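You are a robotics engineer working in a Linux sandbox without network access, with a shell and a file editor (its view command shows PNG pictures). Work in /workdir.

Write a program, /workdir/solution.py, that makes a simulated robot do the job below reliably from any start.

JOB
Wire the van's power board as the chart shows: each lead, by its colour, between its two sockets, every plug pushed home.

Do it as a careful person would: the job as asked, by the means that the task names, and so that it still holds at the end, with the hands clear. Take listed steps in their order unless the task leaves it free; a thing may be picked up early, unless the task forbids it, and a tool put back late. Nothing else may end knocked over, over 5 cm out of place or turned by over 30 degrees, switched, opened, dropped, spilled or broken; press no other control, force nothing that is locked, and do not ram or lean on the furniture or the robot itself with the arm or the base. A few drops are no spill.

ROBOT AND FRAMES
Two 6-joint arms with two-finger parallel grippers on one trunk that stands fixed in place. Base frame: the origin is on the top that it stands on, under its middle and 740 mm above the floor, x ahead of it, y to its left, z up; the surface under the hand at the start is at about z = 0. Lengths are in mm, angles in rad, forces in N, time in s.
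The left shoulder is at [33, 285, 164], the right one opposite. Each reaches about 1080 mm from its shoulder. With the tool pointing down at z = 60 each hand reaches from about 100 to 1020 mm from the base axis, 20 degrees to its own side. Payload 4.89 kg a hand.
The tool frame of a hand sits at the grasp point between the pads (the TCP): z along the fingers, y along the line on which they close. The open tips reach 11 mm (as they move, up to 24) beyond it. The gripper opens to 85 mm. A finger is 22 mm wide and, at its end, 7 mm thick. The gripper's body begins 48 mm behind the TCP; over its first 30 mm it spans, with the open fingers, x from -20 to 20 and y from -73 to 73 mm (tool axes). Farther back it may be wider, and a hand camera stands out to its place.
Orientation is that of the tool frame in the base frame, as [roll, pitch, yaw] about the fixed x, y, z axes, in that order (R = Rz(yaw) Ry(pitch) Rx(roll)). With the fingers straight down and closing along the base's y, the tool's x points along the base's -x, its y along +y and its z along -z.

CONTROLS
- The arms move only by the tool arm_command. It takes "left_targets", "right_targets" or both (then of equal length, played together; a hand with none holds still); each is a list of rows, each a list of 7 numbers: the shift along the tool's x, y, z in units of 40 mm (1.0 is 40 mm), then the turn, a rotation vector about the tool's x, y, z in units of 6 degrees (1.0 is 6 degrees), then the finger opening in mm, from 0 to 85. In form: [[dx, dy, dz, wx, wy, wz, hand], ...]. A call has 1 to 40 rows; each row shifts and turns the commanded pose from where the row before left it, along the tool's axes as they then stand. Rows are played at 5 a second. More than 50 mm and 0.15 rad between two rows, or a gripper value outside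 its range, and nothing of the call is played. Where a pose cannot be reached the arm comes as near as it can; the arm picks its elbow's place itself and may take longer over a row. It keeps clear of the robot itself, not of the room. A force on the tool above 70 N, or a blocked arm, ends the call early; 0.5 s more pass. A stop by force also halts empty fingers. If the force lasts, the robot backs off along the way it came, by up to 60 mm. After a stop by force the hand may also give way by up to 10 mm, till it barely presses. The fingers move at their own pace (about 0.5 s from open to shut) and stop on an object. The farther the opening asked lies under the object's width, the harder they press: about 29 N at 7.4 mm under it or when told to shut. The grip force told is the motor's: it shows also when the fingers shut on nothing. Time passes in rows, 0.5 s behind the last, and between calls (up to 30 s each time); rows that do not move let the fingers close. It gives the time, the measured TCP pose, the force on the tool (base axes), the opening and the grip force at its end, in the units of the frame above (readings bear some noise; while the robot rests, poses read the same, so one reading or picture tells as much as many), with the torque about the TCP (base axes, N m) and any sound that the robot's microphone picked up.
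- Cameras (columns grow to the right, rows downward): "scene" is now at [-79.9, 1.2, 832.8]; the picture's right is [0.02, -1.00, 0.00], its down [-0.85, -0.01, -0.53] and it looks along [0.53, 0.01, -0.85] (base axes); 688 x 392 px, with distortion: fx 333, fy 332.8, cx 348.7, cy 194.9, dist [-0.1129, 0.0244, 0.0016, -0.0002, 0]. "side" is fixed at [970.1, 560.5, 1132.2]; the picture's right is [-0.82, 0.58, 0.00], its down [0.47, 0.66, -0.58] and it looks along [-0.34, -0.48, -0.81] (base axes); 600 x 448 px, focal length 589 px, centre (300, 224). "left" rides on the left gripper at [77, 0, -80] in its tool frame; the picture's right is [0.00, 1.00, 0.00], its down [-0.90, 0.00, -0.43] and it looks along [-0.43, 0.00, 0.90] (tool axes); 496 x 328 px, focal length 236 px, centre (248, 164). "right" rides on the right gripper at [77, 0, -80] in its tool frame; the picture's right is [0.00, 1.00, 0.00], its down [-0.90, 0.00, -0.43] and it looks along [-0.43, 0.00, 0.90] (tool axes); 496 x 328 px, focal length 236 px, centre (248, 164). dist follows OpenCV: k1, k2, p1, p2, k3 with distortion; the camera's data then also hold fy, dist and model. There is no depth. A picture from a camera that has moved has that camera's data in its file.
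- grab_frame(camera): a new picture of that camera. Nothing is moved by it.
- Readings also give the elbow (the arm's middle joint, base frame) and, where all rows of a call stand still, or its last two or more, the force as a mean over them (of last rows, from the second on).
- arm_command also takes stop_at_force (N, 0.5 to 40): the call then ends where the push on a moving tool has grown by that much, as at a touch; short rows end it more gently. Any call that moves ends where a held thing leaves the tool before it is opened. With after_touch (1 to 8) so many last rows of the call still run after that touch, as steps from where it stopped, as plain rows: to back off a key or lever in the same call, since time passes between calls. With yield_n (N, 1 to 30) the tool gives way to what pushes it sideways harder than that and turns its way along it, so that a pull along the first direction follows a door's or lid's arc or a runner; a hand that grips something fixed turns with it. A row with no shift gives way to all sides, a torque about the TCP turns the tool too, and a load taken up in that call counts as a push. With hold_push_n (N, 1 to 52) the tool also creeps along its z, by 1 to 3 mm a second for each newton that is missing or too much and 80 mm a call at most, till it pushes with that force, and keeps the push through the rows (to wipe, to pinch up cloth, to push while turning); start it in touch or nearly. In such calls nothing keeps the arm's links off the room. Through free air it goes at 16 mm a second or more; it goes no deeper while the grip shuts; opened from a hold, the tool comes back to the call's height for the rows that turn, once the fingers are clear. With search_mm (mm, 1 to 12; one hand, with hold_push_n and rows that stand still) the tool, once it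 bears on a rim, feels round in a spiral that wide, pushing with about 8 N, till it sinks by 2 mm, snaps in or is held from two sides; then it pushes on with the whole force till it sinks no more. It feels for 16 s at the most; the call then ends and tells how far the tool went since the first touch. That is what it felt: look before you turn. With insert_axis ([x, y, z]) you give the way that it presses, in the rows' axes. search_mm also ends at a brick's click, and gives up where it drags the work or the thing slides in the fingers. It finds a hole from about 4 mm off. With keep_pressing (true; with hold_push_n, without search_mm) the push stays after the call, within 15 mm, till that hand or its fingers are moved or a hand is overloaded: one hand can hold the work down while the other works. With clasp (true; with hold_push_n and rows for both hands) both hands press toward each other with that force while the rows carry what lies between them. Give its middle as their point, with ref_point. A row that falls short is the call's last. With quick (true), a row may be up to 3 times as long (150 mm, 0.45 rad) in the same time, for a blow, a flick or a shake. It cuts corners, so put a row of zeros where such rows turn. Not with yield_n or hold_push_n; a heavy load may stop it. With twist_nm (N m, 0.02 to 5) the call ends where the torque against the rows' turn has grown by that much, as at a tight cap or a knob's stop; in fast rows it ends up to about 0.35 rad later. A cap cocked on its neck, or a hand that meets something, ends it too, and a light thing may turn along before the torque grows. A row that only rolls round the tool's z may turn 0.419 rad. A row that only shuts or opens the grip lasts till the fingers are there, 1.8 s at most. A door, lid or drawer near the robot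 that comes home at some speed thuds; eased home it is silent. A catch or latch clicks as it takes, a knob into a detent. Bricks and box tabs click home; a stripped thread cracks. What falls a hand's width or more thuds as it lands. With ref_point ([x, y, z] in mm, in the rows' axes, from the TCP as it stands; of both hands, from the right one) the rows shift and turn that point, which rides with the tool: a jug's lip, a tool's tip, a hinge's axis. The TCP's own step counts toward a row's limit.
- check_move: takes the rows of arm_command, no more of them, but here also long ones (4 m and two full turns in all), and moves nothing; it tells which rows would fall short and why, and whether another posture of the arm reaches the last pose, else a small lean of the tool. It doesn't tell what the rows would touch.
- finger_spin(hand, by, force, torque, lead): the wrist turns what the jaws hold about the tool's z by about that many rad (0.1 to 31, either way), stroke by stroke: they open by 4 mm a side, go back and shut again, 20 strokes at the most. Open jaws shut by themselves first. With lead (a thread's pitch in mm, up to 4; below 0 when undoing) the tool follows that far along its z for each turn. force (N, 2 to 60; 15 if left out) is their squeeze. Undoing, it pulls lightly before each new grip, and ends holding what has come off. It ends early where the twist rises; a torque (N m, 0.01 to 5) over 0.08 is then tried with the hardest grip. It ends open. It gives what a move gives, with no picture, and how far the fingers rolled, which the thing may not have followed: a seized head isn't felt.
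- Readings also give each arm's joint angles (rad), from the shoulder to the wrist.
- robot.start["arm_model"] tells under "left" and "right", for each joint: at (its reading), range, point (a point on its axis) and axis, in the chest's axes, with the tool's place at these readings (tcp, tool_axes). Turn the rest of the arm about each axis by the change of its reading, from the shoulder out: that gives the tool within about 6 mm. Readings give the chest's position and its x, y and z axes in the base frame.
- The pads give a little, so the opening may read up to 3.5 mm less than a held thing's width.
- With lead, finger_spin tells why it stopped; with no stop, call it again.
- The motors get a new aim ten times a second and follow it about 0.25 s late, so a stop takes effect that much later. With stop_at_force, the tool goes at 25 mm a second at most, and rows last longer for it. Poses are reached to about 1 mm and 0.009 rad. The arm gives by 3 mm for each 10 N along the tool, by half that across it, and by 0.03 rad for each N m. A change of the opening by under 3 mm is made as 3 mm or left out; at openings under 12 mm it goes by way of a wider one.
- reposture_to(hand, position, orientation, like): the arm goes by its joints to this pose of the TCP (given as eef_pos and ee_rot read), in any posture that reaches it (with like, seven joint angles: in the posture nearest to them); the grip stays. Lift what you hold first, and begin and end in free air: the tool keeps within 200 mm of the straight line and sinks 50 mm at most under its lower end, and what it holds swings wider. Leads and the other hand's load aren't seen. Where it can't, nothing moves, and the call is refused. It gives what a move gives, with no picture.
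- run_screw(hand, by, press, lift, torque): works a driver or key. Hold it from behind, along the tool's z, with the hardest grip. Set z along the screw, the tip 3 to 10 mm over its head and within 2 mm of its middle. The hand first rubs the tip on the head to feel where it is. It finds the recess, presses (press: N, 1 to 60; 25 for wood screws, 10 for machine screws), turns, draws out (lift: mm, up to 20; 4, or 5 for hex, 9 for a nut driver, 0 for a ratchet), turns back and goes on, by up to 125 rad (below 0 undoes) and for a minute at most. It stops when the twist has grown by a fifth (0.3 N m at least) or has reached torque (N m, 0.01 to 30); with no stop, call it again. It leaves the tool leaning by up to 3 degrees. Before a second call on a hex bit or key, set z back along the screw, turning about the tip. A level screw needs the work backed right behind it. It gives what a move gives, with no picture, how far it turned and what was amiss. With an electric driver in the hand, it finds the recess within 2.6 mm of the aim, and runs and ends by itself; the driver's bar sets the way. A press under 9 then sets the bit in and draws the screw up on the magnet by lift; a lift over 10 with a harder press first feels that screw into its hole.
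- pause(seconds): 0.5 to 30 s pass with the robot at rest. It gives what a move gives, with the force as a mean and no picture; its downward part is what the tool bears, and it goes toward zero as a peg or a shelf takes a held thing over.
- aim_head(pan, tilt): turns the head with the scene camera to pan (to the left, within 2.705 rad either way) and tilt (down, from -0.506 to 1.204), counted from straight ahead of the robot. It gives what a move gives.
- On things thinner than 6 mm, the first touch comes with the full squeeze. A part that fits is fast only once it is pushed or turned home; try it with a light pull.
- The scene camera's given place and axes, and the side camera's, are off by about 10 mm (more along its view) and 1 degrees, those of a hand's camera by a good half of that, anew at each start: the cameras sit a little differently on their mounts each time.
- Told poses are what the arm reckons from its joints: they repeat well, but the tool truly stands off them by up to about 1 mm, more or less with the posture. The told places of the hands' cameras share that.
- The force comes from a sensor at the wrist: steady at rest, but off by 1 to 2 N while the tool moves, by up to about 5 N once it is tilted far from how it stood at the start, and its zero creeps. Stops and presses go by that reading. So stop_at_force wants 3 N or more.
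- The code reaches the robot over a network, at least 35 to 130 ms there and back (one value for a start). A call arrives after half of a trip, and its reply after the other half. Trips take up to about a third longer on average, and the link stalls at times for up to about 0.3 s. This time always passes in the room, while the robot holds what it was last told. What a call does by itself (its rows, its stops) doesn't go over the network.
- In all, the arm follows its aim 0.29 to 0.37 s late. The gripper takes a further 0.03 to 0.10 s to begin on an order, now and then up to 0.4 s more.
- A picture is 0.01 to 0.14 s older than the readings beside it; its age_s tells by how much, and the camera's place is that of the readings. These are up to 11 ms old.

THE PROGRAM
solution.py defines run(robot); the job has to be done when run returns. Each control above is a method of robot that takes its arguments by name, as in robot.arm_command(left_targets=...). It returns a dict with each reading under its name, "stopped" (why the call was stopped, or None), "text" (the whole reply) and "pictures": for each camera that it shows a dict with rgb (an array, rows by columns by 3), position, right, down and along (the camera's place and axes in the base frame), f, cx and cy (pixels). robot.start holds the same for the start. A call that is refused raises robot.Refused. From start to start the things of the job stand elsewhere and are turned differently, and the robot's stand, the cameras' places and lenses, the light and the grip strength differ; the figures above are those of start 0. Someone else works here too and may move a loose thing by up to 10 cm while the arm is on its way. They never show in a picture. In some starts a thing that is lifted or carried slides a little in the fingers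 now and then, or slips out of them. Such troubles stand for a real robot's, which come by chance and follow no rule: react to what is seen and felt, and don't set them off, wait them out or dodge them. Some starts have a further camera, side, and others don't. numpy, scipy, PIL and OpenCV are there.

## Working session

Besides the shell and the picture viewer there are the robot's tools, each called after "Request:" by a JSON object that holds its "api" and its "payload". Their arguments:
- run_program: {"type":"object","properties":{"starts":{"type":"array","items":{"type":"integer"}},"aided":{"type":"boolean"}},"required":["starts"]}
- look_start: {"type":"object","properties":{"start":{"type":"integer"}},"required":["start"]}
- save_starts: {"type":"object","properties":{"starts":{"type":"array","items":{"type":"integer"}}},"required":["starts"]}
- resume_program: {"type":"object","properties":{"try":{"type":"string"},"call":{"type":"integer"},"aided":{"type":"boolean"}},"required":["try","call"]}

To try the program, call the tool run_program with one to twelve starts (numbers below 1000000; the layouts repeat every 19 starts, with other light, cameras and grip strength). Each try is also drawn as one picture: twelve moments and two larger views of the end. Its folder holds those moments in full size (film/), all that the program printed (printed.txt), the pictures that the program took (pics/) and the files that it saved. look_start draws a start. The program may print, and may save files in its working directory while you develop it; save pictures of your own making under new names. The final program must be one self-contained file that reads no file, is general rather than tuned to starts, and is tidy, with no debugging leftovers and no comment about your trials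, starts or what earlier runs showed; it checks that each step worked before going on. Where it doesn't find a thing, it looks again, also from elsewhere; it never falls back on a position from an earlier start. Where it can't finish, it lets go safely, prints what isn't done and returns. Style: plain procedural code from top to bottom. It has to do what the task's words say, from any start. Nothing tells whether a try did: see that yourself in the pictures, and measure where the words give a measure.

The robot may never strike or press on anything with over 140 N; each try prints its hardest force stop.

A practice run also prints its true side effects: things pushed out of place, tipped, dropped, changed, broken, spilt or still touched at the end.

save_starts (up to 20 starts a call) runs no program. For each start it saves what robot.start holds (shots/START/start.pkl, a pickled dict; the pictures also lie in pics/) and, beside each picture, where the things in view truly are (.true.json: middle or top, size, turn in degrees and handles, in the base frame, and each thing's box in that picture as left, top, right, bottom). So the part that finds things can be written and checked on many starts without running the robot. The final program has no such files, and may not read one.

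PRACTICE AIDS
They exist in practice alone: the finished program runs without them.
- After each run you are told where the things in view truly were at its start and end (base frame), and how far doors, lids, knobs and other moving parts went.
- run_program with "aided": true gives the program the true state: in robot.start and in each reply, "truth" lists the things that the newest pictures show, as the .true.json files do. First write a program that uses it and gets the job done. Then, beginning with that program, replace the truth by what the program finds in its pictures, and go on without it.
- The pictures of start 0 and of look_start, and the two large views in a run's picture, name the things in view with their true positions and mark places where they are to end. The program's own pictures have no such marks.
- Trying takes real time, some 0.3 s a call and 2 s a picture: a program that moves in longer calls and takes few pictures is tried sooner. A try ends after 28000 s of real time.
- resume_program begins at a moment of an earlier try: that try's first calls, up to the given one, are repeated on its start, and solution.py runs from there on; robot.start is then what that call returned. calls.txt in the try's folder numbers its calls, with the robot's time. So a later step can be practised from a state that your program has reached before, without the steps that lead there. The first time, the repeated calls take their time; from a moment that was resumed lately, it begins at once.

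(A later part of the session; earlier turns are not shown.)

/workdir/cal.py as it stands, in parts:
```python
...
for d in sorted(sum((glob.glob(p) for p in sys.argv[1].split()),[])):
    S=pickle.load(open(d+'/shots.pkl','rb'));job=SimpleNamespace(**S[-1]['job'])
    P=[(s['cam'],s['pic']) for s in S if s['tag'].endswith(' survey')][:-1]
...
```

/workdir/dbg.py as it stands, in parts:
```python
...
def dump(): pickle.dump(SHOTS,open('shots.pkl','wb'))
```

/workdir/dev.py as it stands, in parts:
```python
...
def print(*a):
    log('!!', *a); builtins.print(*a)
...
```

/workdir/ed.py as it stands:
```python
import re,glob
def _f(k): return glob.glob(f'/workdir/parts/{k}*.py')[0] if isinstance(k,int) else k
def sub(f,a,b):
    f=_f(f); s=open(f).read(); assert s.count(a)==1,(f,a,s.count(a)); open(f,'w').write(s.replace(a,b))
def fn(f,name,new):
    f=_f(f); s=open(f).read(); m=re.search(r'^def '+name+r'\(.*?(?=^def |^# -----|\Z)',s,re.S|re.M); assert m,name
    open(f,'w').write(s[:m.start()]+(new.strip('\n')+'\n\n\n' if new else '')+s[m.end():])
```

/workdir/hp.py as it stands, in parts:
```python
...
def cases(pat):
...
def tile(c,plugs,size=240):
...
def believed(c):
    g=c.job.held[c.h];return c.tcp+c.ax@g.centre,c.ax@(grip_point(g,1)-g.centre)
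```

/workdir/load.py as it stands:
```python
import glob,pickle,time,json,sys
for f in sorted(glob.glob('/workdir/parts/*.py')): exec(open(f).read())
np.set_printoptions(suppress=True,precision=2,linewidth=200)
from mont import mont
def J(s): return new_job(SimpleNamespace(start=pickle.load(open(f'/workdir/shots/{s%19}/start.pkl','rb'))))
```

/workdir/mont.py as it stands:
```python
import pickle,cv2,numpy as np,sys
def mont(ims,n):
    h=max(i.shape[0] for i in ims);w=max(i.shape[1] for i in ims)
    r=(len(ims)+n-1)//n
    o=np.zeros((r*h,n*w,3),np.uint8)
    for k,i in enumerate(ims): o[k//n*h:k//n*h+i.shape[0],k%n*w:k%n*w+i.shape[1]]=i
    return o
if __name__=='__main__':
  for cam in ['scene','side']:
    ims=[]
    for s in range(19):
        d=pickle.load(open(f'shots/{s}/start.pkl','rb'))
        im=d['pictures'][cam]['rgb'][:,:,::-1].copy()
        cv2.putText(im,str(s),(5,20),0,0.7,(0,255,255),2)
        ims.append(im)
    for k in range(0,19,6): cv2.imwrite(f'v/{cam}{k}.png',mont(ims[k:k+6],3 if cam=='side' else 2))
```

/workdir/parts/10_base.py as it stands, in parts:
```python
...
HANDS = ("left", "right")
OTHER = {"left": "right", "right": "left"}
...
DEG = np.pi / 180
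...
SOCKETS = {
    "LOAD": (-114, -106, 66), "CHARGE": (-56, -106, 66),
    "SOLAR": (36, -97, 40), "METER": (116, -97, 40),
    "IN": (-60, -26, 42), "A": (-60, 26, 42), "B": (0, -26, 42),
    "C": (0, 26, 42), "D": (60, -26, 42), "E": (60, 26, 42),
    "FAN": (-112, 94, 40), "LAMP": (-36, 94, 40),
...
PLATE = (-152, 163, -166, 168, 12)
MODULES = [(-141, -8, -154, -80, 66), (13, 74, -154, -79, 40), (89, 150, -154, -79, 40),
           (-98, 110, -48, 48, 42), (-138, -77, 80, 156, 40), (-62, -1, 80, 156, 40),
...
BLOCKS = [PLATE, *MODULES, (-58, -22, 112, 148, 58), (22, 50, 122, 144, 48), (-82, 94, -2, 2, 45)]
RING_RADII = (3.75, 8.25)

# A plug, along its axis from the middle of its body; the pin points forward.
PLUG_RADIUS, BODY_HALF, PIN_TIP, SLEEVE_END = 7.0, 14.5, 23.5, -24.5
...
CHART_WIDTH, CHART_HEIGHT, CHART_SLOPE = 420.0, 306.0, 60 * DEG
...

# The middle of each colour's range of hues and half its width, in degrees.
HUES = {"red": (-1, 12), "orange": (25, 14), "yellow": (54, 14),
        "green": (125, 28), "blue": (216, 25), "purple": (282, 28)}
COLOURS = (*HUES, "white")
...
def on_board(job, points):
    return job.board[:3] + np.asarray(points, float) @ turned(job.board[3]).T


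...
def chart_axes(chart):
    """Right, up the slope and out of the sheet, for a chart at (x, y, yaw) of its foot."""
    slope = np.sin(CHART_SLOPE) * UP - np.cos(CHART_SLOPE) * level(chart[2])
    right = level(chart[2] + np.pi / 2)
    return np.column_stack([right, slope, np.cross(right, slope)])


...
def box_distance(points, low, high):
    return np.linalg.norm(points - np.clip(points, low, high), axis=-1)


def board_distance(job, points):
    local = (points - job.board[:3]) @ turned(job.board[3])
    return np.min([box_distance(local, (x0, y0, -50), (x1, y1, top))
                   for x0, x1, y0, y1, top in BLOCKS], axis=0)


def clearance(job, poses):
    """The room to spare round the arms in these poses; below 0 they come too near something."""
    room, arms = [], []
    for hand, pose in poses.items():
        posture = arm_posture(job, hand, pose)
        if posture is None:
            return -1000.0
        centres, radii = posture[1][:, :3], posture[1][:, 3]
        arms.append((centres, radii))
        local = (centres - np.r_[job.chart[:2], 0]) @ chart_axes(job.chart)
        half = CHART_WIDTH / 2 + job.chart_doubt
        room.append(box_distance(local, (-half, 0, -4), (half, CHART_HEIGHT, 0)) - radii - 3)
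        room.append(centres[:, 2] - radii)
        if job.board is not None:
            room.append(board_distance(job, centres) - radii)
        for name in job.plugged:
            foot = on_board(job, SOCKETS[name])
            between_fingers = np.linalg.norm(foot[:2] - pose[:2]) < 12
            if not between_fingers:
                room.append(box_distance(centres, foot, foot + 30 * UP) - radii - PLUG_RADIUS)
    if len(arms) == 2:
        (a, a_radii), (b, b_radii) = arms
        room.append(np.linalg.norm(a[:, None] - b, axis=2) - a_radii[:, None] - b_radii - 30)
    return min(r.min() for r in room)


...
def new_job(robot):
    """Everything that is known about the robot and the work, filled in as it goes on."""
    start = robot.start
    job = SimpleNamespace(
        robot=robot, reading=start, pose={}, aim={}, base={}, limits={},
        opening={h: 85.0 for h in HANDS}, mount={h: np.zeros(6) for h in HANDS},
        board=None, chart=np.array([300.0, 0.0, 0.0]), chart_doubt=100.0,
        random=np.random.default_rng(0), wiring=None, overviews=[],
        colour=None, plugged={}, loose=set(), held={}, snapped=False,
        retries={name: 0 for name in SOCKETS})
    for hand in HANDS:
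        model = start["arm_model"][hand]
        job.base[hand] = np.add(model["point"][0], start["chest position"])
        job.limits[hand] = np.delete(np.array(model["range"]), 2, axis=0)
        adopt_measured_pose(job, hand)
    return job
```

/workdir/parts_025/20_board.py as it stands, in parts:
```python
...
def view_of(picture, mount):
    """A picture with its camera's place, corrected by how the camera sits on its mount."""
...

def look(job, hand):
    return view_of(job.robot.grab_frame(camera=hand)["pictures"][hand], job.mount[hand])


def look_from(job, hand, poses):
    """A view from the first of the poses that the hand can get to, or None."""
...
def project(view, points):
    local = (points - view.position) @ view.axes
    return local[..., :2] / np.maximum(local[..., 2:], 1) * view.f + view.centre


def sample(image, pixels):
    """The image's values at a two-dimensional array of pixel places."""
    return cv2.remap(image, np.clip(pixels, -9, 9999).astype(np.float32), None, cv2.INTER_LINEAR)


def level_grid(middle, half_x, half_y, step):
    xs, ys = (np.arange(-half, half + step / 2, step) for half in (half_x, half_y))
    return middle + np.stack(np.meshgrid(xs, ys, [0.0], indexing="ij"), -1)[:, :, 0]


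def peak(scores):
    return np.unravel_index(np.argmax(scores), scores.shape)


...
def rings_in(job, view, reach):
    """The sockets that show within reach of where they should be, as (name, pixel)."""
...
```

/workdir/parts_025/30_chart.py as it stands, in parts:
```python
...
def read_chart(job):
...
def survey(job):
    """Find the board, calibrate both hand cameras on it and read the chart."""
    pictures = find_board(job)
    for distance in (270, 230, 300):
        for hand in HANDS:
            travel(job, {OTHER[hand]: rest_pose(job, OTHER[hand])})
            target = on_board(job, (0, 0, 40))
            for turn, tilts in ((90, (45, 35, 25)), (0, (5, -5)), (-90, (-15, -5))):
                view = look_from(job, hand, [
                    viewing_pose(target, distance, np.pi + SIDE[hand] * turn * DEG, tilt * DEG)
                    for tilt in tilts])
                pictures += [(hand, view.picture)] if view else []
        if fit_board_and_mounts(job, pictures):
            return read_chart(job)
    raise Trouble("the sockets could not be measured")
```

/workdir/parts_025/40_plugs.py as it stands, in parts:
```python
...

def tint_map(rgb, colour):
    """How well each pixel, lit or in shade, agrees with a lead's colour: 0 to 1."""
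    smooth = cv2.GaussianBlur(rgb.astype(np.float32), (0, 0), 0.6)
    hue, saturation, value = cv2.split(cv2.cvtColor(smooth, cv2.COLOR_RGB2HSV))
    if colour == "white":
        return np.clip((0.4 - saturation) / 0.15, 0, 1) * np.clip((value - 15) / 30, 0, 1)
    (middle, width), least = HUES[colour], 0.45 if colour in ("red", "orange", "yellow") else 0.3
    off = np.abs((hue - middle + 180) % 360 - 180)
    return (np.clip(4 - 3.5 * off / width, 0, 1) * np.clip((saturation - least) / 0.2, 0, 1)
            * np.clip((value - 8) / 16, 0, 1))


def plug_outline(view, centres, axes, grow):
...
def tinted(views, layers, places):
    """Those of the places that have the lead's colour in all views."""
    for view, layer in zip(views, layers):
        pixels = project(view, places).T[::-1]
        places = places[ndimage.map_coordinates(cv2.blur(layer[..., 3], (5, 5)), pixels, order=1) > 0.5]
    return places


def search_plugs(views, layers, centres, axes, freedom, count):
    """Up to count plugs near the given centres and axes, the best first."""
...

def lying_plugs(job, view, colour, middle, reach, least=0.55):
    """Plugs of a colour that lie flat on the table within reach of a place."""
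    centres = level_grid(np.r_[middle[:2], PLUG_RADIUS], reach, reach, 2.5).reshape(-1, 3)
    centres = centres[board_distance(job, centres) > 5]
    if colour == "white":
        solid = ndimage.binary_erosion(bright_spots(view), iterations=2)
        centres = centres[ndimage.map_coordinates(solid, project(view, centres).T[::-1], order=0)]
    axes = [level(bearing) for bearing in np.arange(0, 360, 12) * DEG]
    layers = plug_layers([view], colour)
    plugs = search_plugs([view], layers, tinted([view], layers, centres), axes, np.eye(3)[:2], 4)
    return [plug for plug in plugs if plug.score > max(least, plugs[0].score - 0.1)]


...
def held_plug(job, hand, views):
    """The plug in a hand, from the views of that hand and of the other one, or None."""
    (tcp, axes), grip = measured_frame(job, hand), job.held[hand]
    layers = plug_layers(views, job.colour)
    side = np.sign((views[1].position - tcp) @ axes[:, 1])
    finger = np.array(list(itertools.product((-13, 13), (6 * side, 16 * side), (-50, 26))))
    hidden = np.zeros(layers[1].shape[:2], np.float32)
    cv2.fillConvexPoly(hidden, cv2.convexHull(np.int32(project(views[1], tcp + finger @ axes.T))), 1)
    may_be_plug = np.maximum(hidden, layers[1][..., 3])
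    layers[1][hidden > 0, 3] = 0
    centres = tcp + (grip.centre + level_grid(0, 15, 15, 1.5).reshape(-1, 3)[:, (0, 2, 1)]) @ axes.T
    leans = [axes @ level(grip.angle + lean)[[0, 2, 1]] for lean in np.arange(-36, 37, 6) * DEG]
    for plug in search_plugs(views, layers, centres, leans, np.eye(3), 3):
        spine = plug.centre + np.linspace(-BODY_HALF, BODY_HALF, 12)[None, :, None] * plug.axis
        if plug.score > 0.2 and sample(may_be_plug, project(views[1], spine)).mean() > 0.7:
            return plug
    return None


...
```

```bash
cd /workdir && python - <<'E'
exec(open('ed.py').read())
sub(10,'"LOAD": (-114, -106, 66), "CHARGE": (-56, -106, 66)','"LOAD": (-114, -106, 67), "CHARGE": (-56, -106, 67)')
sub(10,'(-141, -8, -154, -80, 66)','(-141, -8, -154, -80, 67)')
E
cat > t.py <<'E'
exec(open('load.py').read())
np.set_printoptions(precision=1)
for d in ['runs/025_start%d'%i for i in(12,10,3,1,15)]:
    S=pickle.load(open(d+'/shots.pkl','rb'));job=SimpleNamespace(**S[-1]['job'])
    P=[(s['cam'],s['pic']) for s in S if s['tag'].endswith(' survey')][:-1]
    seen=[rings_in(job,view_of(p,job.mount[h]),4) for h,p in P]
    x0=np.r_[job.board,job.mount['left'],job.mount['right'],0,0,0,0]
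    for wf,wk in((1e4,1e4),(1,1e4),(1,1)):
        def mis(x):
            job.board=x[:4];E=[x[2:3]/5,x[4:16]/np.tile([25,25,25,.05,.05,.05],2),x[16:18]*wf,x[18:20]*wk]
            for (h,p),R in zip(P,seen):
                i=HANDS.index(h);v=view_of(p,x[4+6*i:10+6*i]);u=(project(v,on_board(job,[SOCKETS[n] for n,_ in R]))-v.centre)/v.f
                u=u*(1+x[16+i]+x[18+i]*(u**2).sum(1,keepdims=True))*v.f+v.centre;E.append((u-[q for _,q in R]).ravel())
            return np.concatenate(E)
        f=least_squares(mis,x0,loss='soft_l1',f_scale=.5,x_scale='jac');x=f.x
        print(d[9:],'rms %.2f'%np.sqrt((f.fun[17:]**2).mean()),x[:3],x[4:7],x[7:10]/DEG,x[10:13],x[13:16]/DEG,x[16:]*100)
E
python t.py
```

```text
start12 rms 0.45 [489.3  49.9  -0.3] [ 3.2  2.5 14.5] [-0.6 -0.2 -1.1] [2.3 2.2 4.2] [-0.4  0.1 -0.9] [ 0.  0.  0. -0.]
start12 rms 0.45 [489.3  49.9  -0.4] [ 3.1  2.6 13.8] [-0.5 -0.2 -1. ] [2.3 2.2 3.6] [-0.4  0.1 -0.8] [ 0.3  0.3  0.  -0. ]
start12 rms 0.45 [489.3  49.9  -0.3] [ 3.1  2.8 13.3] [-0.5 -0.2 -1. ] [1.4 1.7 7.2] [-0.5  0.3 -0.8] [ 0.4 -0.9  0.2 -1.3]
start10 rms 0.28 [489.2 -50.3   0.4] [-3.   0.9 -1.3] [-0. -0. -0.] [-3.2 -1.5  3.8] [-0.3 -0.3 -0.4] [-0. -0. -0. -0.]
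start10 rms 0.28 [489.2 -50.3   0.4] [-3.1  0.9 -0.9] [-0. -0. -0.] [-3.2 -1.4  3.8] [-0.3 -0.3 -0.4] [-0.2 -0.  -0.  -0. ]
start10 rms 0.28 [489.2 -50.3   0.4] [-3.1  0.8 -0.7] [-0.  0. -0.] [-3.1 -1.5  4.5] [-0.4 -0.3 -0.4] [-0.2 -0.2 -0.1 -0.3]
start3 rms 0.18 [488.7  49.9   1. ] [-0.5  0.5 13.7] [ 0.1  0.4 -0.8] [ 0.6  5.9 -0.1] [ 0.1 -0.4  0.4] [ 0. -0.  0.  0.]
start3 rms 0.18 [488.7  50.    1. ] [-0.5  0.6 13.2] [ 0.1  0.4 -0.8] [0.6 5.8 1.1] [ 0.1 -0.4  0.3] [ 0.2 -0.5  0.  -0. ]
start3 rms 0.18 [488.7  50.    1. ] [-0.5  0.6 13. ] [ 0.2  0.4 -0.8] [0.6 5.8 1.6] [ 0.1 -0.4  0.3] [ 0.2 -0.6  0.1 -0.2]
start1 rms 0.11 [488.7 -49.7   0.3] [  1.  -10.2 -13.1] [ 0.  -0.2 -0.5] [ -7.5   0.6 -10.3] [ 0.6  0.2 -0.2] [ 0.  0. -0. -0.]
start1 rms 0.11 [488.7 -49.7   0.3] [  1.  -10.2 -13.2] [ 0.  -0.2 -0.4] [ -7.5   0.6 -10.7] [ 0.6  0.1 -0.2] [ 0.   0.2 -0.  -0. ]
start1 rms 0.11 [488.7 -49.7   0.3] [  1.  -10.2 -13.2] [ 0.  -0.2 -0.5] [ -7.5   0.5 -10.1] [ 0.6  0.1 -0.2] [ 0.  -0.  -0.  -0.2]
start15 rms 0.13 [488.9 -50.   -0.1] [ -5.9   0.8 -11. ] [-0.1  0.7 -0.3] [ 3.3  0.1 11. ] [ 0.2 -0.1 -0.3] [-0.  0.  0. -0.]
start15 rms 0.13 [488.9 -50.   -0.1] [ -5.9   0.8 -10.7] [-0.1  0.7 -0.3] [ 3.3  0.1 10.8] [ 0.2 -0.1 -0.3] [-0.1  0.1  0.   0. ]
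start15 rms 0.13 [488.9 -50.   -0.1] [ -5.9   0.8 -10.9] [-0.1  0.7 -0.3] [ 3.3  0.1 10.6] [ 0.2 -0.1 -0.3] [-0.1  0.2  0.1  0.1]
```

```bash
cd /workdir && python - <<'E'
exec(open('ed.py').read())
fn(20,'fit_board_and_mounts','''
def fit_board_and_mounts(job, pictures):
    """Fit the board's place and both cameras' mounts to the sockets in (hand, picture) pairs.

    Each picture gets a small shift of its own, for the arm's error in that posture.
    """
    def misfit(values, seen):
        job.board, job.mount = values[:4], dict(zip(HANDS, values[4:16].reshape(2, 6)))
        errors = [values[2:3] / 5, values[4:16] / np.tile([40, 40, 60, 0.07, 0.07, 0.07], 2), values[16:] / 5]
        for (hand, picture), rings, shift in zip(pictures, seen, values[16:].reshape(-1, 3)):
            if rings:
                places = on_board(job, [SOCKETS[name] for name, _ in rings]) + shift
                pixels = project(view_of(picture, job.mount[hand]), places)
                errors.append((pixels - [pixel for _, pixel in rings]).ravel())
        return np.concatenate(errors)

    for reach in (30, 10, 4):
        seen = [rings_in(job, view_of(p, job.mount[hand]), reach) for hand, p in pictures]
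        guess = np.r_[job.board, job.mount["left"], job.mount["right"], np.zeros(3 * len(pictures))]
        fit = least_squares(misfit, guess, args=(seen,), loss="soft_l1", f_scale=0.5, x_scale="jac")
        errors = misfit(fit.x, seen)
    good = [hand for (hand, _), rings in zip(pictures, seen) if len(rings) >= 6]
    return all(good.count(hand) >= 3 for hand in HANDS) and np.median(np.abs(errors)) < 0.4
''')
E
cat > t.py <<'E'
exec(open('hp.py').read())
np.set_printoptions(precision=1)
NEW={}
for d in sorted(glob.glob('runs/025*')+glob.glob('runs/014*')):
    S=pickle.load(open(d+'/shots.pkl','rb'));job=SimpleNamespace(**S[-1]['job']);old=dict(job.mount)
    P=[(s['cam'],s['pic']) for s in S if s['tag'].endswith(' survey')][:-1]
    fit_board_and_mounts(job,P);NEW[d]=(job.board,job.mount)
    if '025' not in d: continue
    o=[]
    for M in (old,job.mount):
        E=[]
        for c in cases(d)[:16]:
            if not c.truth or c.job.colour=='white':continue
            V=[view_of(v.picture,M[h]) for v,h in zip(c.views,(c.h,OTHER[c.h]))];p=held_plug(c.job,c.h,V)
            if p: E.append(np.r_[(p.centre-c.truth['centre'])@c.ax,p.score*10])
        o.append(np.sqrt(np.mean(np.square(E),0)))
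    print(d[9:],job.board[:3],*[(job.mount[h]-old[h])[:3] for h in HANDS],*o)
pickle.dump(NEW,open('newcal.pkl','wb'))
E
python t.py
```

```text
start1 [488.7 -49.8   0.1] [0.1 0.4 0.2] [-0.2  0.4  0.2] [0.5 0.3 0.4 5.1] [0.3 0.3 0.4 5.1]
start10 [489.3 -50.3   0.1] [ 1.   0.1 -0.1] [-0.4  0.5  0.2] [0.5 0.3 0.3 4.5] [0.6 0.5 0.2 4.5]
start11 [488.6 -49.9   0. ] [ 0.2 -0.8 -0. ] [-0.2  0.   0. ] [0.4 0.6 0.3 5. ] [0.4 0.4 0.3 5.1]
start12 [489.1  49.8  -0.1] [ 0.  -0.1 -0.2] [-1.1 -0.7 -0.3] [3.  0.7 0.8 4.1] [0.8 0.3 0.4 4.8]
start13 [ 489.  -149.6   -0.1] [-0.2  0.5 -0.1] [ 0.   0.4 -0.2] [0.6 0.6 0.3 5.4] [0.7 0.6 0.4 5.4]
start14 [489.    0.    0.5] [ 0.7 -0.1  0.3] [ 0.  -0.3  0.3] [0.7 0.2 1.1 5.3] [0.8 0.3 0.8 5.4]
start15 [488.9 -50.1  -0. ] [ 0.8 -0.  -0.2] [-0.2 -0.4 -0.1] [0.6 0.6 0.2 4.5] [0.5 0.4 0.4 4.6]
start18 [489.1  50.   -0.3] [ 0.2 -0.3 -0.5] [-0.2  0.2 -0.2] [0.7 0.5 0.7 5.5] [0.6 0.4 0.6 5.6]
start3 [488.6  49.9   0.6] [-0.2  0.4  0.5] [-0.   0.3  0.4] [0.6 0.5 0.7 4.6] [0.7 0.5 0.7 4.6]
start9 [489.3  49.8   0.3] [ 0.1 -0.   0. ] [-0.3  0.1  0.2] [0.3 0.4 0.2 4.9] [0.3 0.4 0.2 5. ]
```

```bash
cd /workdir; python - <<'E'
exec(open('ed.py').read())
fn(20,'look','''
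def look(job, hand):
    picture = job.robot.grab_frame(camera=hand)["pictures"][hand]
    return view_of({**picture, "rgb": np.float32(picture["rgb"] * job.balance[hand])}, job.mount[hand])
''')
sub(10,'''        board=None, chart''','''        balance={h: np.ones(3) for h in HANDS},
        board=None, chart''')
open('parts/20_board.py','a').write('''def balance_colours(job, pictures):
    """Take out each camera's colour cast, going by the grey table beside the board."""
    table = on_board(job, np.vstack([level_grid(np.array([0, y, 0]), 150, 30, 5.0) for y in (-215, 215)]))
    for hand in HANDS:
        views = [view_of(picture, job.mount[hand]) for h, picture in pictures if h == hand]
        greys = np.vstack([sample(view.rgb, project(view, table)) for view in views])
        grey = np.median(greys[greys.min(axis=2) > 50], axis=0)
        job.balance[hand] = np.clip(grey.mean() / grey, 0.8, 1.25)


''')
sub(30,'''            return read_chart(job)''','''            balance_colours(job, pictures)
            return read_chart(job)''')
E
cat >> load.py <<'E'
import os
_NEW=pickle.load(open('/workdir/newcal.pkl','rb'))
def shots(d):
    S=pickle.load(open(d+'/shots.pkl','rb'))
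    if d in _NEW:
        job=SimpleNamespace(board=_NEW[d][0],mount=_NEW[d][1],balance={})
        balance_colours(job,[(s['cam'],s['pic']) for s in S if s['tag'].endswith(' survey')][:-1])
        for s in S[7:]:
            s['job'].update(vars(job));s['pic']['rgb']=np.float32(s['pic']['rgb']*job.balance[s['cam']])
    return S
E
sed -i "s#pickle.load(open(d+'/shots.pkl','rb'))#shots(d)#" hp.py reg.py feet.py
cat > t.py <<'E'
exec(open('load.py').read())
ims=[]
for d,i in(('025_start14',13),('025_start10',63),('025_start14',11),('025_start12',73)):
    S=shots('runs/'+d);s=S[i];job=SimpleNamespace(**s['job']);v=view_of(s['pic'],job.mount[s['cam']]);print(job.balance)
    hsv=cv2.cvtColor(cv2.GaussianBlur(v.rgb,(0,0),.6),cv2.COLOR_RGB2HSV)
    ims+=[np.clip(v.rgb[20:260,100:400,::-1],0,255).astype(np.uint8),cv2.applyColorMap(np.uint8(np.floor(hsv[20:260,100:400,1]*10)*28),cv2.COLORMAP_JET)]
cv2.imwrite('v/a.png',cv2.resize(mont(ims,4),None,fx=1.4,fy=1.4))
E
python t.py
```

```text
{'left': array([0.98, 0.99, 1.03]), 'right': array([0.97, 1.  , 1.04])}
{'left': array([0.95, 1.01, 1.05]), 'right': array([0.92, 1.01, 1.08])}
{'left': array([0.98, 0.99, 1.03]), 'right': array([0.97, 1.  , 1.04])}
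{'left': array([0.99, 0.97, 1.04]), 'right': array([0.95, 0.99, 1.07])}
```

View /workdir/v/a.png

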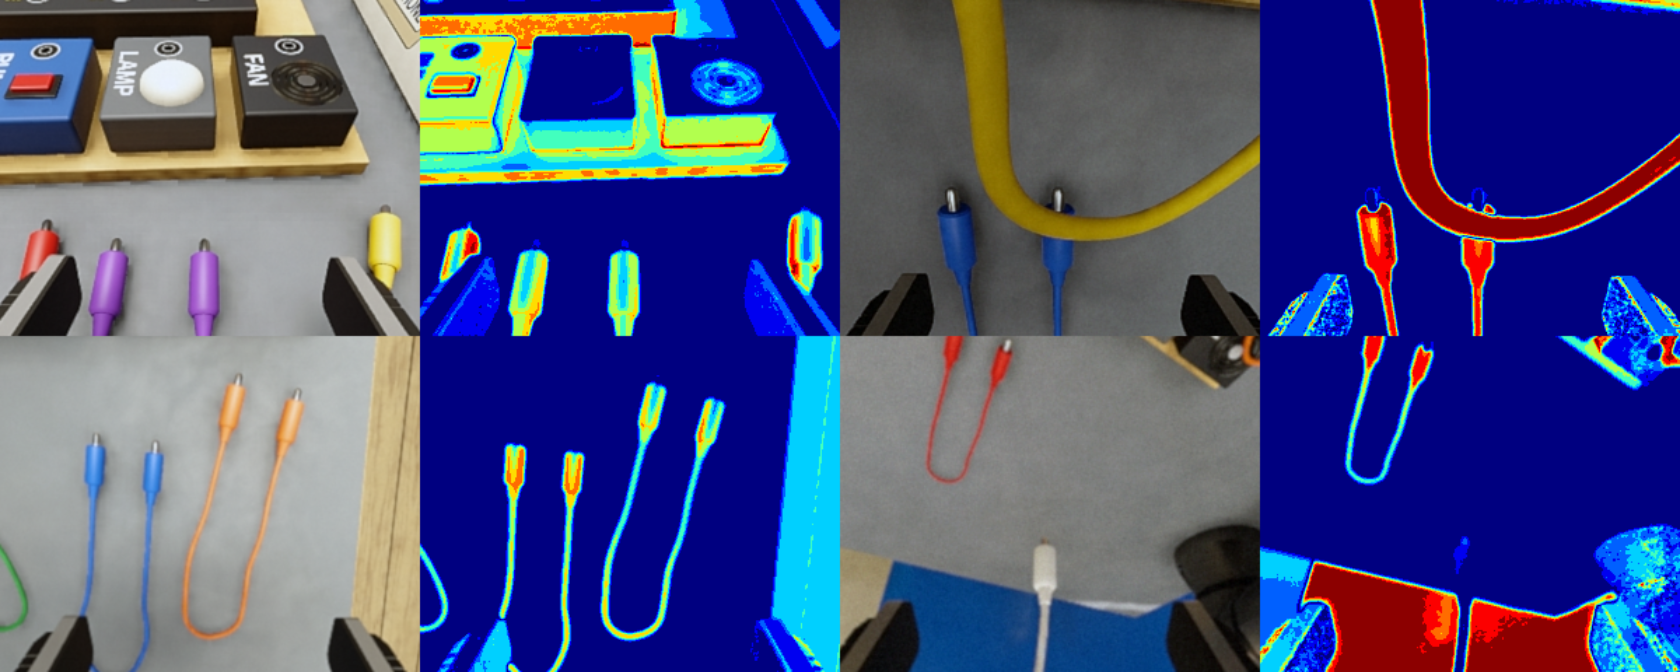

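```bash
cd /workdir && cat > sp.py <<'E'
# start pictures, white-balanced
exec(open('load.py').read())
def start_views():
  for s in [*range(19),*range(100,160)]:
    st=pickle.load(open(f'shots/{s}/start.pkl','rb'))
    for h in HANDS:
        v=view_of(st['pictures'][h],np.zeros(6));T=json.load(open(f'shots/{s}/pics/000_{h}.true.json'))['things']
        P=np.array([t['centre'] for t in T if 'lead' in t['name'] or 'plug' in t['name']])
        g=np.vstack([level_grid(p*(1,1,0),25,25,5.).reshape(-1,3) for p in P]);g=g[g[:,0]<680];u=project(v,g);u=u[(u>2).all(1)&(u<(492,190)).all(1)]
        c=np.median(sample(v.rgb,u[None])[0],0);v.rgb=np.float32(v.rgb*np.clip(c.mean()/c,.8,1.25))
        yield s,h,v,T
E
cat > t.py <<'E'
exec(open('sp.py').read())
D={}
for s,h,v,T in start_views():
    hsv=cv2.cvtColor(cv2.GaussianBlur(v.rgb,(0,0),.6),cv2.COLOR_RGB2HSV);m=cv2.GaussianBlur(np.float32(hsv[...,1]>.2),(0,0),3)
    for t in T:
        u=np.rint(project(v,np.array(t['centre']))).astype(int)
        if 'plug' in t['name'] and 'white' not in t['name'] and (u>12).all() and (u<(484,190)).all():
            r,c=peak(m[u[1]-6:u[1]+7,u[0]-6:u[0]+7]);q=hsv[u[1]-6+r,u[0]-6+c]
            if m[u[1]-6+r,u[0]-6+c]>.6: D.setdefault(t['name'][:-5],[]).append([(q[0]+30)%360-30,q[1],q[2],s])
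for k,a in D.items():
    a=np.array(a);print(k,len(a),*[np.percentile(a[:,i],[0,2,50,98,100]).round(2 if i==1 else 0) for i in range(3)],a[a[:,0].argsort()[[0,-1]],3],a[a[:,1].argsort()[:3],3])
# held / hanging plugs in runs
exec(open('hp.py').read());D={}
for c in cases('runs/025*')+cases('runs/014*'):
    if c.job.colour=='white':continue
    ce,a=believed(c)
    for v in c.views:
        q=cv2.cvtColor(sample(cv2.GaussianBlur(v.rgb,(0,0),.6),project(v,(ce+9*a)[None,None])),cv2.COLOR_RGB2HSV)[0,0];D.setdefault(c.job.colour,[]).append([(q[0]+30)%360-30,q[1],q[2]])
for k,a in D.items():
    a=np.array(a);print(k,len(a),*[np.percentile(a[:,i],[0,5,50,95,100]).round(2 if i==1 else 0) for i in range(3)])
E
python t.py
```

```text
red 152 [3. 3. 4. 6. 7.] [0.53 0.55 0.77 0.88 0.92] [134. 148. 193. 248. 257.] [117. 102.] [142. 142. 138.]
orange 148 [26. 27. 30. 34. 39.] [0.49 0.54 0.78 0.87 0.89] [176. 190. 225. 258. 260.] [103. 140.] [ 14.  14. 142.]
green 42 [124. 124. 126. 133. 133.] [0.44 0.45 0.56 0.65 0.66] [123. 126. 152. 193. 204.] [  8. 108.] [141. 141.  11.]
yellow 14 [47. 47. 53. 64. 68.] [0.32 0.42 0.86 0.93 0.93] [187. 189. 214. 250. 258.] [108. 126.] [126. 158. 158.]
purple 80 [263. 265. 273. 281. 284.] [0.67 0.72 0.78 0.82 0.83] [ 31.  34.  77. 130. 163.]
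green 80 [119. 120. 124. 128. 133.] [0.74 0.76 0.8  0.85 0.89] [ 19.  23.  58. 103. 113.]
yellow 78 [38. 39. 46. 51. 53.] [0.86 0.92 0.96 0.98 0.99] [ 77.  83. 119. 177. 219.]
orange 76 [11. 12. 18. 25. 28.] [0.83 0.92 0.96 0.97 0.99] [ 67.  83. 126. 176. 212.]
blue 80 [217. 220. 225. 229. 240.] [0.4  0.85 0.9  0.92 0.93] [ 34.  52. 100. 147. 168.]
red 84 [-0.  0.  2.  3. 30.] [0.27 0.87 0.92 0.95 0.96] [ 47.  59. 100. 144. 185.]
```

```bash
cd /workdir && python - <<'E'
exec(open('ed.py').read())
sub(10,'''# The middle of each colour's range of hues and half its width, in degrees.
HUES = {"red": (-1, 12), "orange": (25, 14), "yellow": (54, 14),
        "green": (125, 28), "blue": (216, 25), "purple": (282, 28)}''','''# The middle of each colour's range of hues at middling brightness and half its width, in degrees.
HUES = {"red": (-1, 13), "orange": (24, 12), "yellow": (54, 18),
        "green": (128, 30), "blue": (221, 29), "purple": (281, 29)}''')
fn(40,'tint_map','''
def tint_map(rgb, colour):
    """How well each pixel agrees with a lead's colour, which light makes paler and yellower: 0 to 1."""
    hue, saturation, value = cv2.split(cv2.cvtColor(cv2.GaussianBlur(rgb, (0, 0), 0.6), cv2.COLOR_RGB2HSV))
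    if colour == "white":
        return np.clip((0.4 - saturation) / 0.15, 0, 1) * np.clip((value - 15) / 30, 0, 1)
    middle, width = HUES[colour]
    off = np.abs((hue - 0.09 * (value - 150) - middle + 180) % 360 - 180)
    least = np.interp(value, (130, 240), (0.45 if middle < 90 else 0.3, 0.13))
    return np.float32(np.clip(4 - 3.5 * off / width, 0, 1) * np.clip((saturation - least) / 0.15, 0, 1)
                      * np.clip((value - 8) / 16, 0, 1))
''')
sub(40,'''def lying_plugs(job''','''def on_open_table(job, view, places):
    """Those of the places that are on the table, with neither board nor chart before them."""
    places = places[(places[:, 0] > TABLE_X[0]) & (places[:, 0] < TABLE_X[1])]
    for height in np.r_[0:70:10, 70:view.position[2]:20]:
        sight = view.position - places
        points = places + sight * height / sight[:, 2:]
        places = places[(board_distance(job, points) > 2) & (chart_distance(job, points) > 12)]
    return places


def lying_plugs(job''')
sub(40,'''    centres = centres[board_distance(job, centres) > 5]
''','')
sub(40,'''    plugs = search_plugs([view], layers, tinted([view], layers, centres), axes, np.eye(3)[:2], 4)
''','''    centres = on_open_table(job, view, tinted([view], layers, centres))
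    plugs = search_plugs([view], layers, centres, axes, np.eye(3)[:2], 4)
''')
sub(10,'''def clearance(job, poses):''','''def chart_distance(job, points):
    local = (points - np.r_[job.chart[:2], 0]) @ chart_axes(job.chart)
    half = CHART_WIDTH / 2 + job.chart_doubt
    return box_distance(local, (-half, 0, -4), (half, CHART_HEIGHT, 0))


def clearance(job, poses):''')
sub(10,'''        local = (centres - np.r_[job.chart[:2], 0]) @ chart_axes(job.chart)
        half = CHART_WIDTH / 2 + job.chart_doubt
        room.append(box_distance(local, (-half, 0, -4), (half, CHART_HEIGHT, 0)) - radii - 3)
''','''        room.append(chart_distance(job, centres) - radii - 3)
''')
sub(10,'''RING_RADII = (3.75, 8.25)
''','''RING_RADII = (3.75, 8.25)
TABLE_X = (170.0, 720.0)  # from before the robot's stand to the table's front edge
''')
sub(40,'''    for plug in search_plugs(views, layers, centres, leans, np.eye(3), 3):''','''    for plug in search_plugs(views, layers, centres, leans, (axes * (1, 0.15, 1)).T, 3):''')
E
cat >> load.py <<'E'
AUG=os.environ.get('AUG','')
_shots=shots
def shots(d):
    S=_shots(d);r=np.random.default_rng(0)
    for s in S[7:]:
        x=np.float32(s['pic']['rgb'])
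        if AUG=='hi': x=np.minimum(x*min(1.4,200/np.median(S[9]['pic']['rgb']) if s is S[7] else G),255) if 0 else x
        if s is S[7]: G=np.median(S[9]['pic']['rgb'])
        if AUG=='hi': x=np.minimum(x*min(1.25,195/G)+8,255)
        if AUG=='lo': x=np.maximum(cv2.GaussianBlur(x,(0,0),.9)*max(.7,80/G)+r.normal(0,2.5,x.shape),0)
        s['pic']['rgb']=np.float32(x)
    return S
E
cat > lyt.py <<'E'
# lying plugs: true score vs best false score in overviews
exec(open('load.py').read())
TS={};FS={};bad=[]
for d in sorted(sum((glob.glob(p) for p in sys.argv[1].split()),[])):
    S=shots(d);O=[s for s in S if s['tag'].endswith('survey_table')][:int(sys.argv[2])]
    for c in COLOURS:
        t,f=[0],[(0,)]
        for s in O:
            job=SimpleNamespace(**s['job']);v=view_of(s['pic'],job.mount[s['cam']])
            tr=[q['centre'] for o in O for q in o['truth'] if q['name']==c+' plug']
            for p in lying_plugs(job,v,c,v.position,260,.1):
                if not tr or min(np.linalg.norm(p.centre-q) for q in tr)<25: t.append(p.score)
                else: f.append((round(float(p.score),2),d[5:],tuple(p.centre[:2].round().tolist())))
        TS.setdefault(c,[]).append((round(float(max(t)),2),d[5:]));FS.setdefault(c,[]).append(max(f))
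for c in COLOURS: print(c,sorted(TS[c])[:2],'F',sorted(FS[c])[-1:])
E
(AUG= python lyt.py 'runs/025*' 4 > /tmp/a1 2>&1; AUG= python lyt.py 'runs/025_start14' 20 >> /tmp/a1 2>&1) & (AUG=hi python lyt.py 'runs/025*' 4 > /tmp/a2 2>&1; AUG=lo python lyt.py 'runs/025*' 4 >> /tmp/a2 2>&1); wait; cat /tmp/a1 /tmp/a2 | sed 's/_start/_/g; s/025_//g'
```

```text
red [(0.76, '14'), (0.77, '11')] F [(0,)]
orange [(0.63, '14'), (0.68, '12')] F [(0.43, '13', (719.0, 28.0))]
yellow [(0.71, '14'), (0.75, '12')] F [(0.65, '1', (637.0, -211.0))]
green [(0.74, '12'), (0.74, '14')] F [(0,)]
blue [(0.69, '12'), (0.69, '14')] F [(0,)]
purple [(0.73, '11'), (0.74, '14')] F [(0,)]
white [(0.65, '14'), (0.71, '11')] F [(0.64, '3', (565.0, -378.0))]
red [(0.77, '14')] F [(0.34, '14', (509.0, 387.0))]
orange [(0.63, '14')] F [(0.45, '14', (712.0, 185.0))]
yellow [(0.73, '14')] F [(0.47, '14', (617.0, -164.0))]
green [(0.74, '14')] F [(0,)]
blue [(0.69, '14')] F [(0,)]
purple [(0.74, '14')] F [(0,)]
white [(0.66, '14')] F [(0.65, '14', (515.0, 384.0))]
red [(0.75, '14'), (0.76, '11')] F [(0,)]
orange [(0.42, '14'), (0.67, '12')] F [(0.55, '10', (714.0, 128.0))]
yellow [(0.67, '14'), (0.74, '11')] F [(0.55, '10', (368.0, -210.0))]
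green [(0.74, '12'), (0.74, '14')] F [(0,)]
blue [(0.66, '14'), (0.68, '12')] F [(0,)]
purple [(0.72, '11'), (0.72, '14')] F [(0,)]
white [(0.0, '14'), (0.65, '11')] F [(0.65, '3', (565.0, -378.0))]
red [(0.7, '14'), (0.73, '11')] F [(0,)]
orange [(0.51, '14'), (0.64, '12')] F [(0,)]
yellow [(0.62, '14'), (0.73, '12')] F [(0.55, '10', (368.0, -210.0))]
green [(0.7, '14'), (0.71, '12')] F [(0,)]
blue [(0.64, '12'), (0.64, '14')] F [(0,)]
purple [(0.67, '14'), (0.69, '11')] F [(0,)]
white [(0.6, '14'), (0.66, '11')] F [(0.62, '15', (711.0, 378.0))]
```

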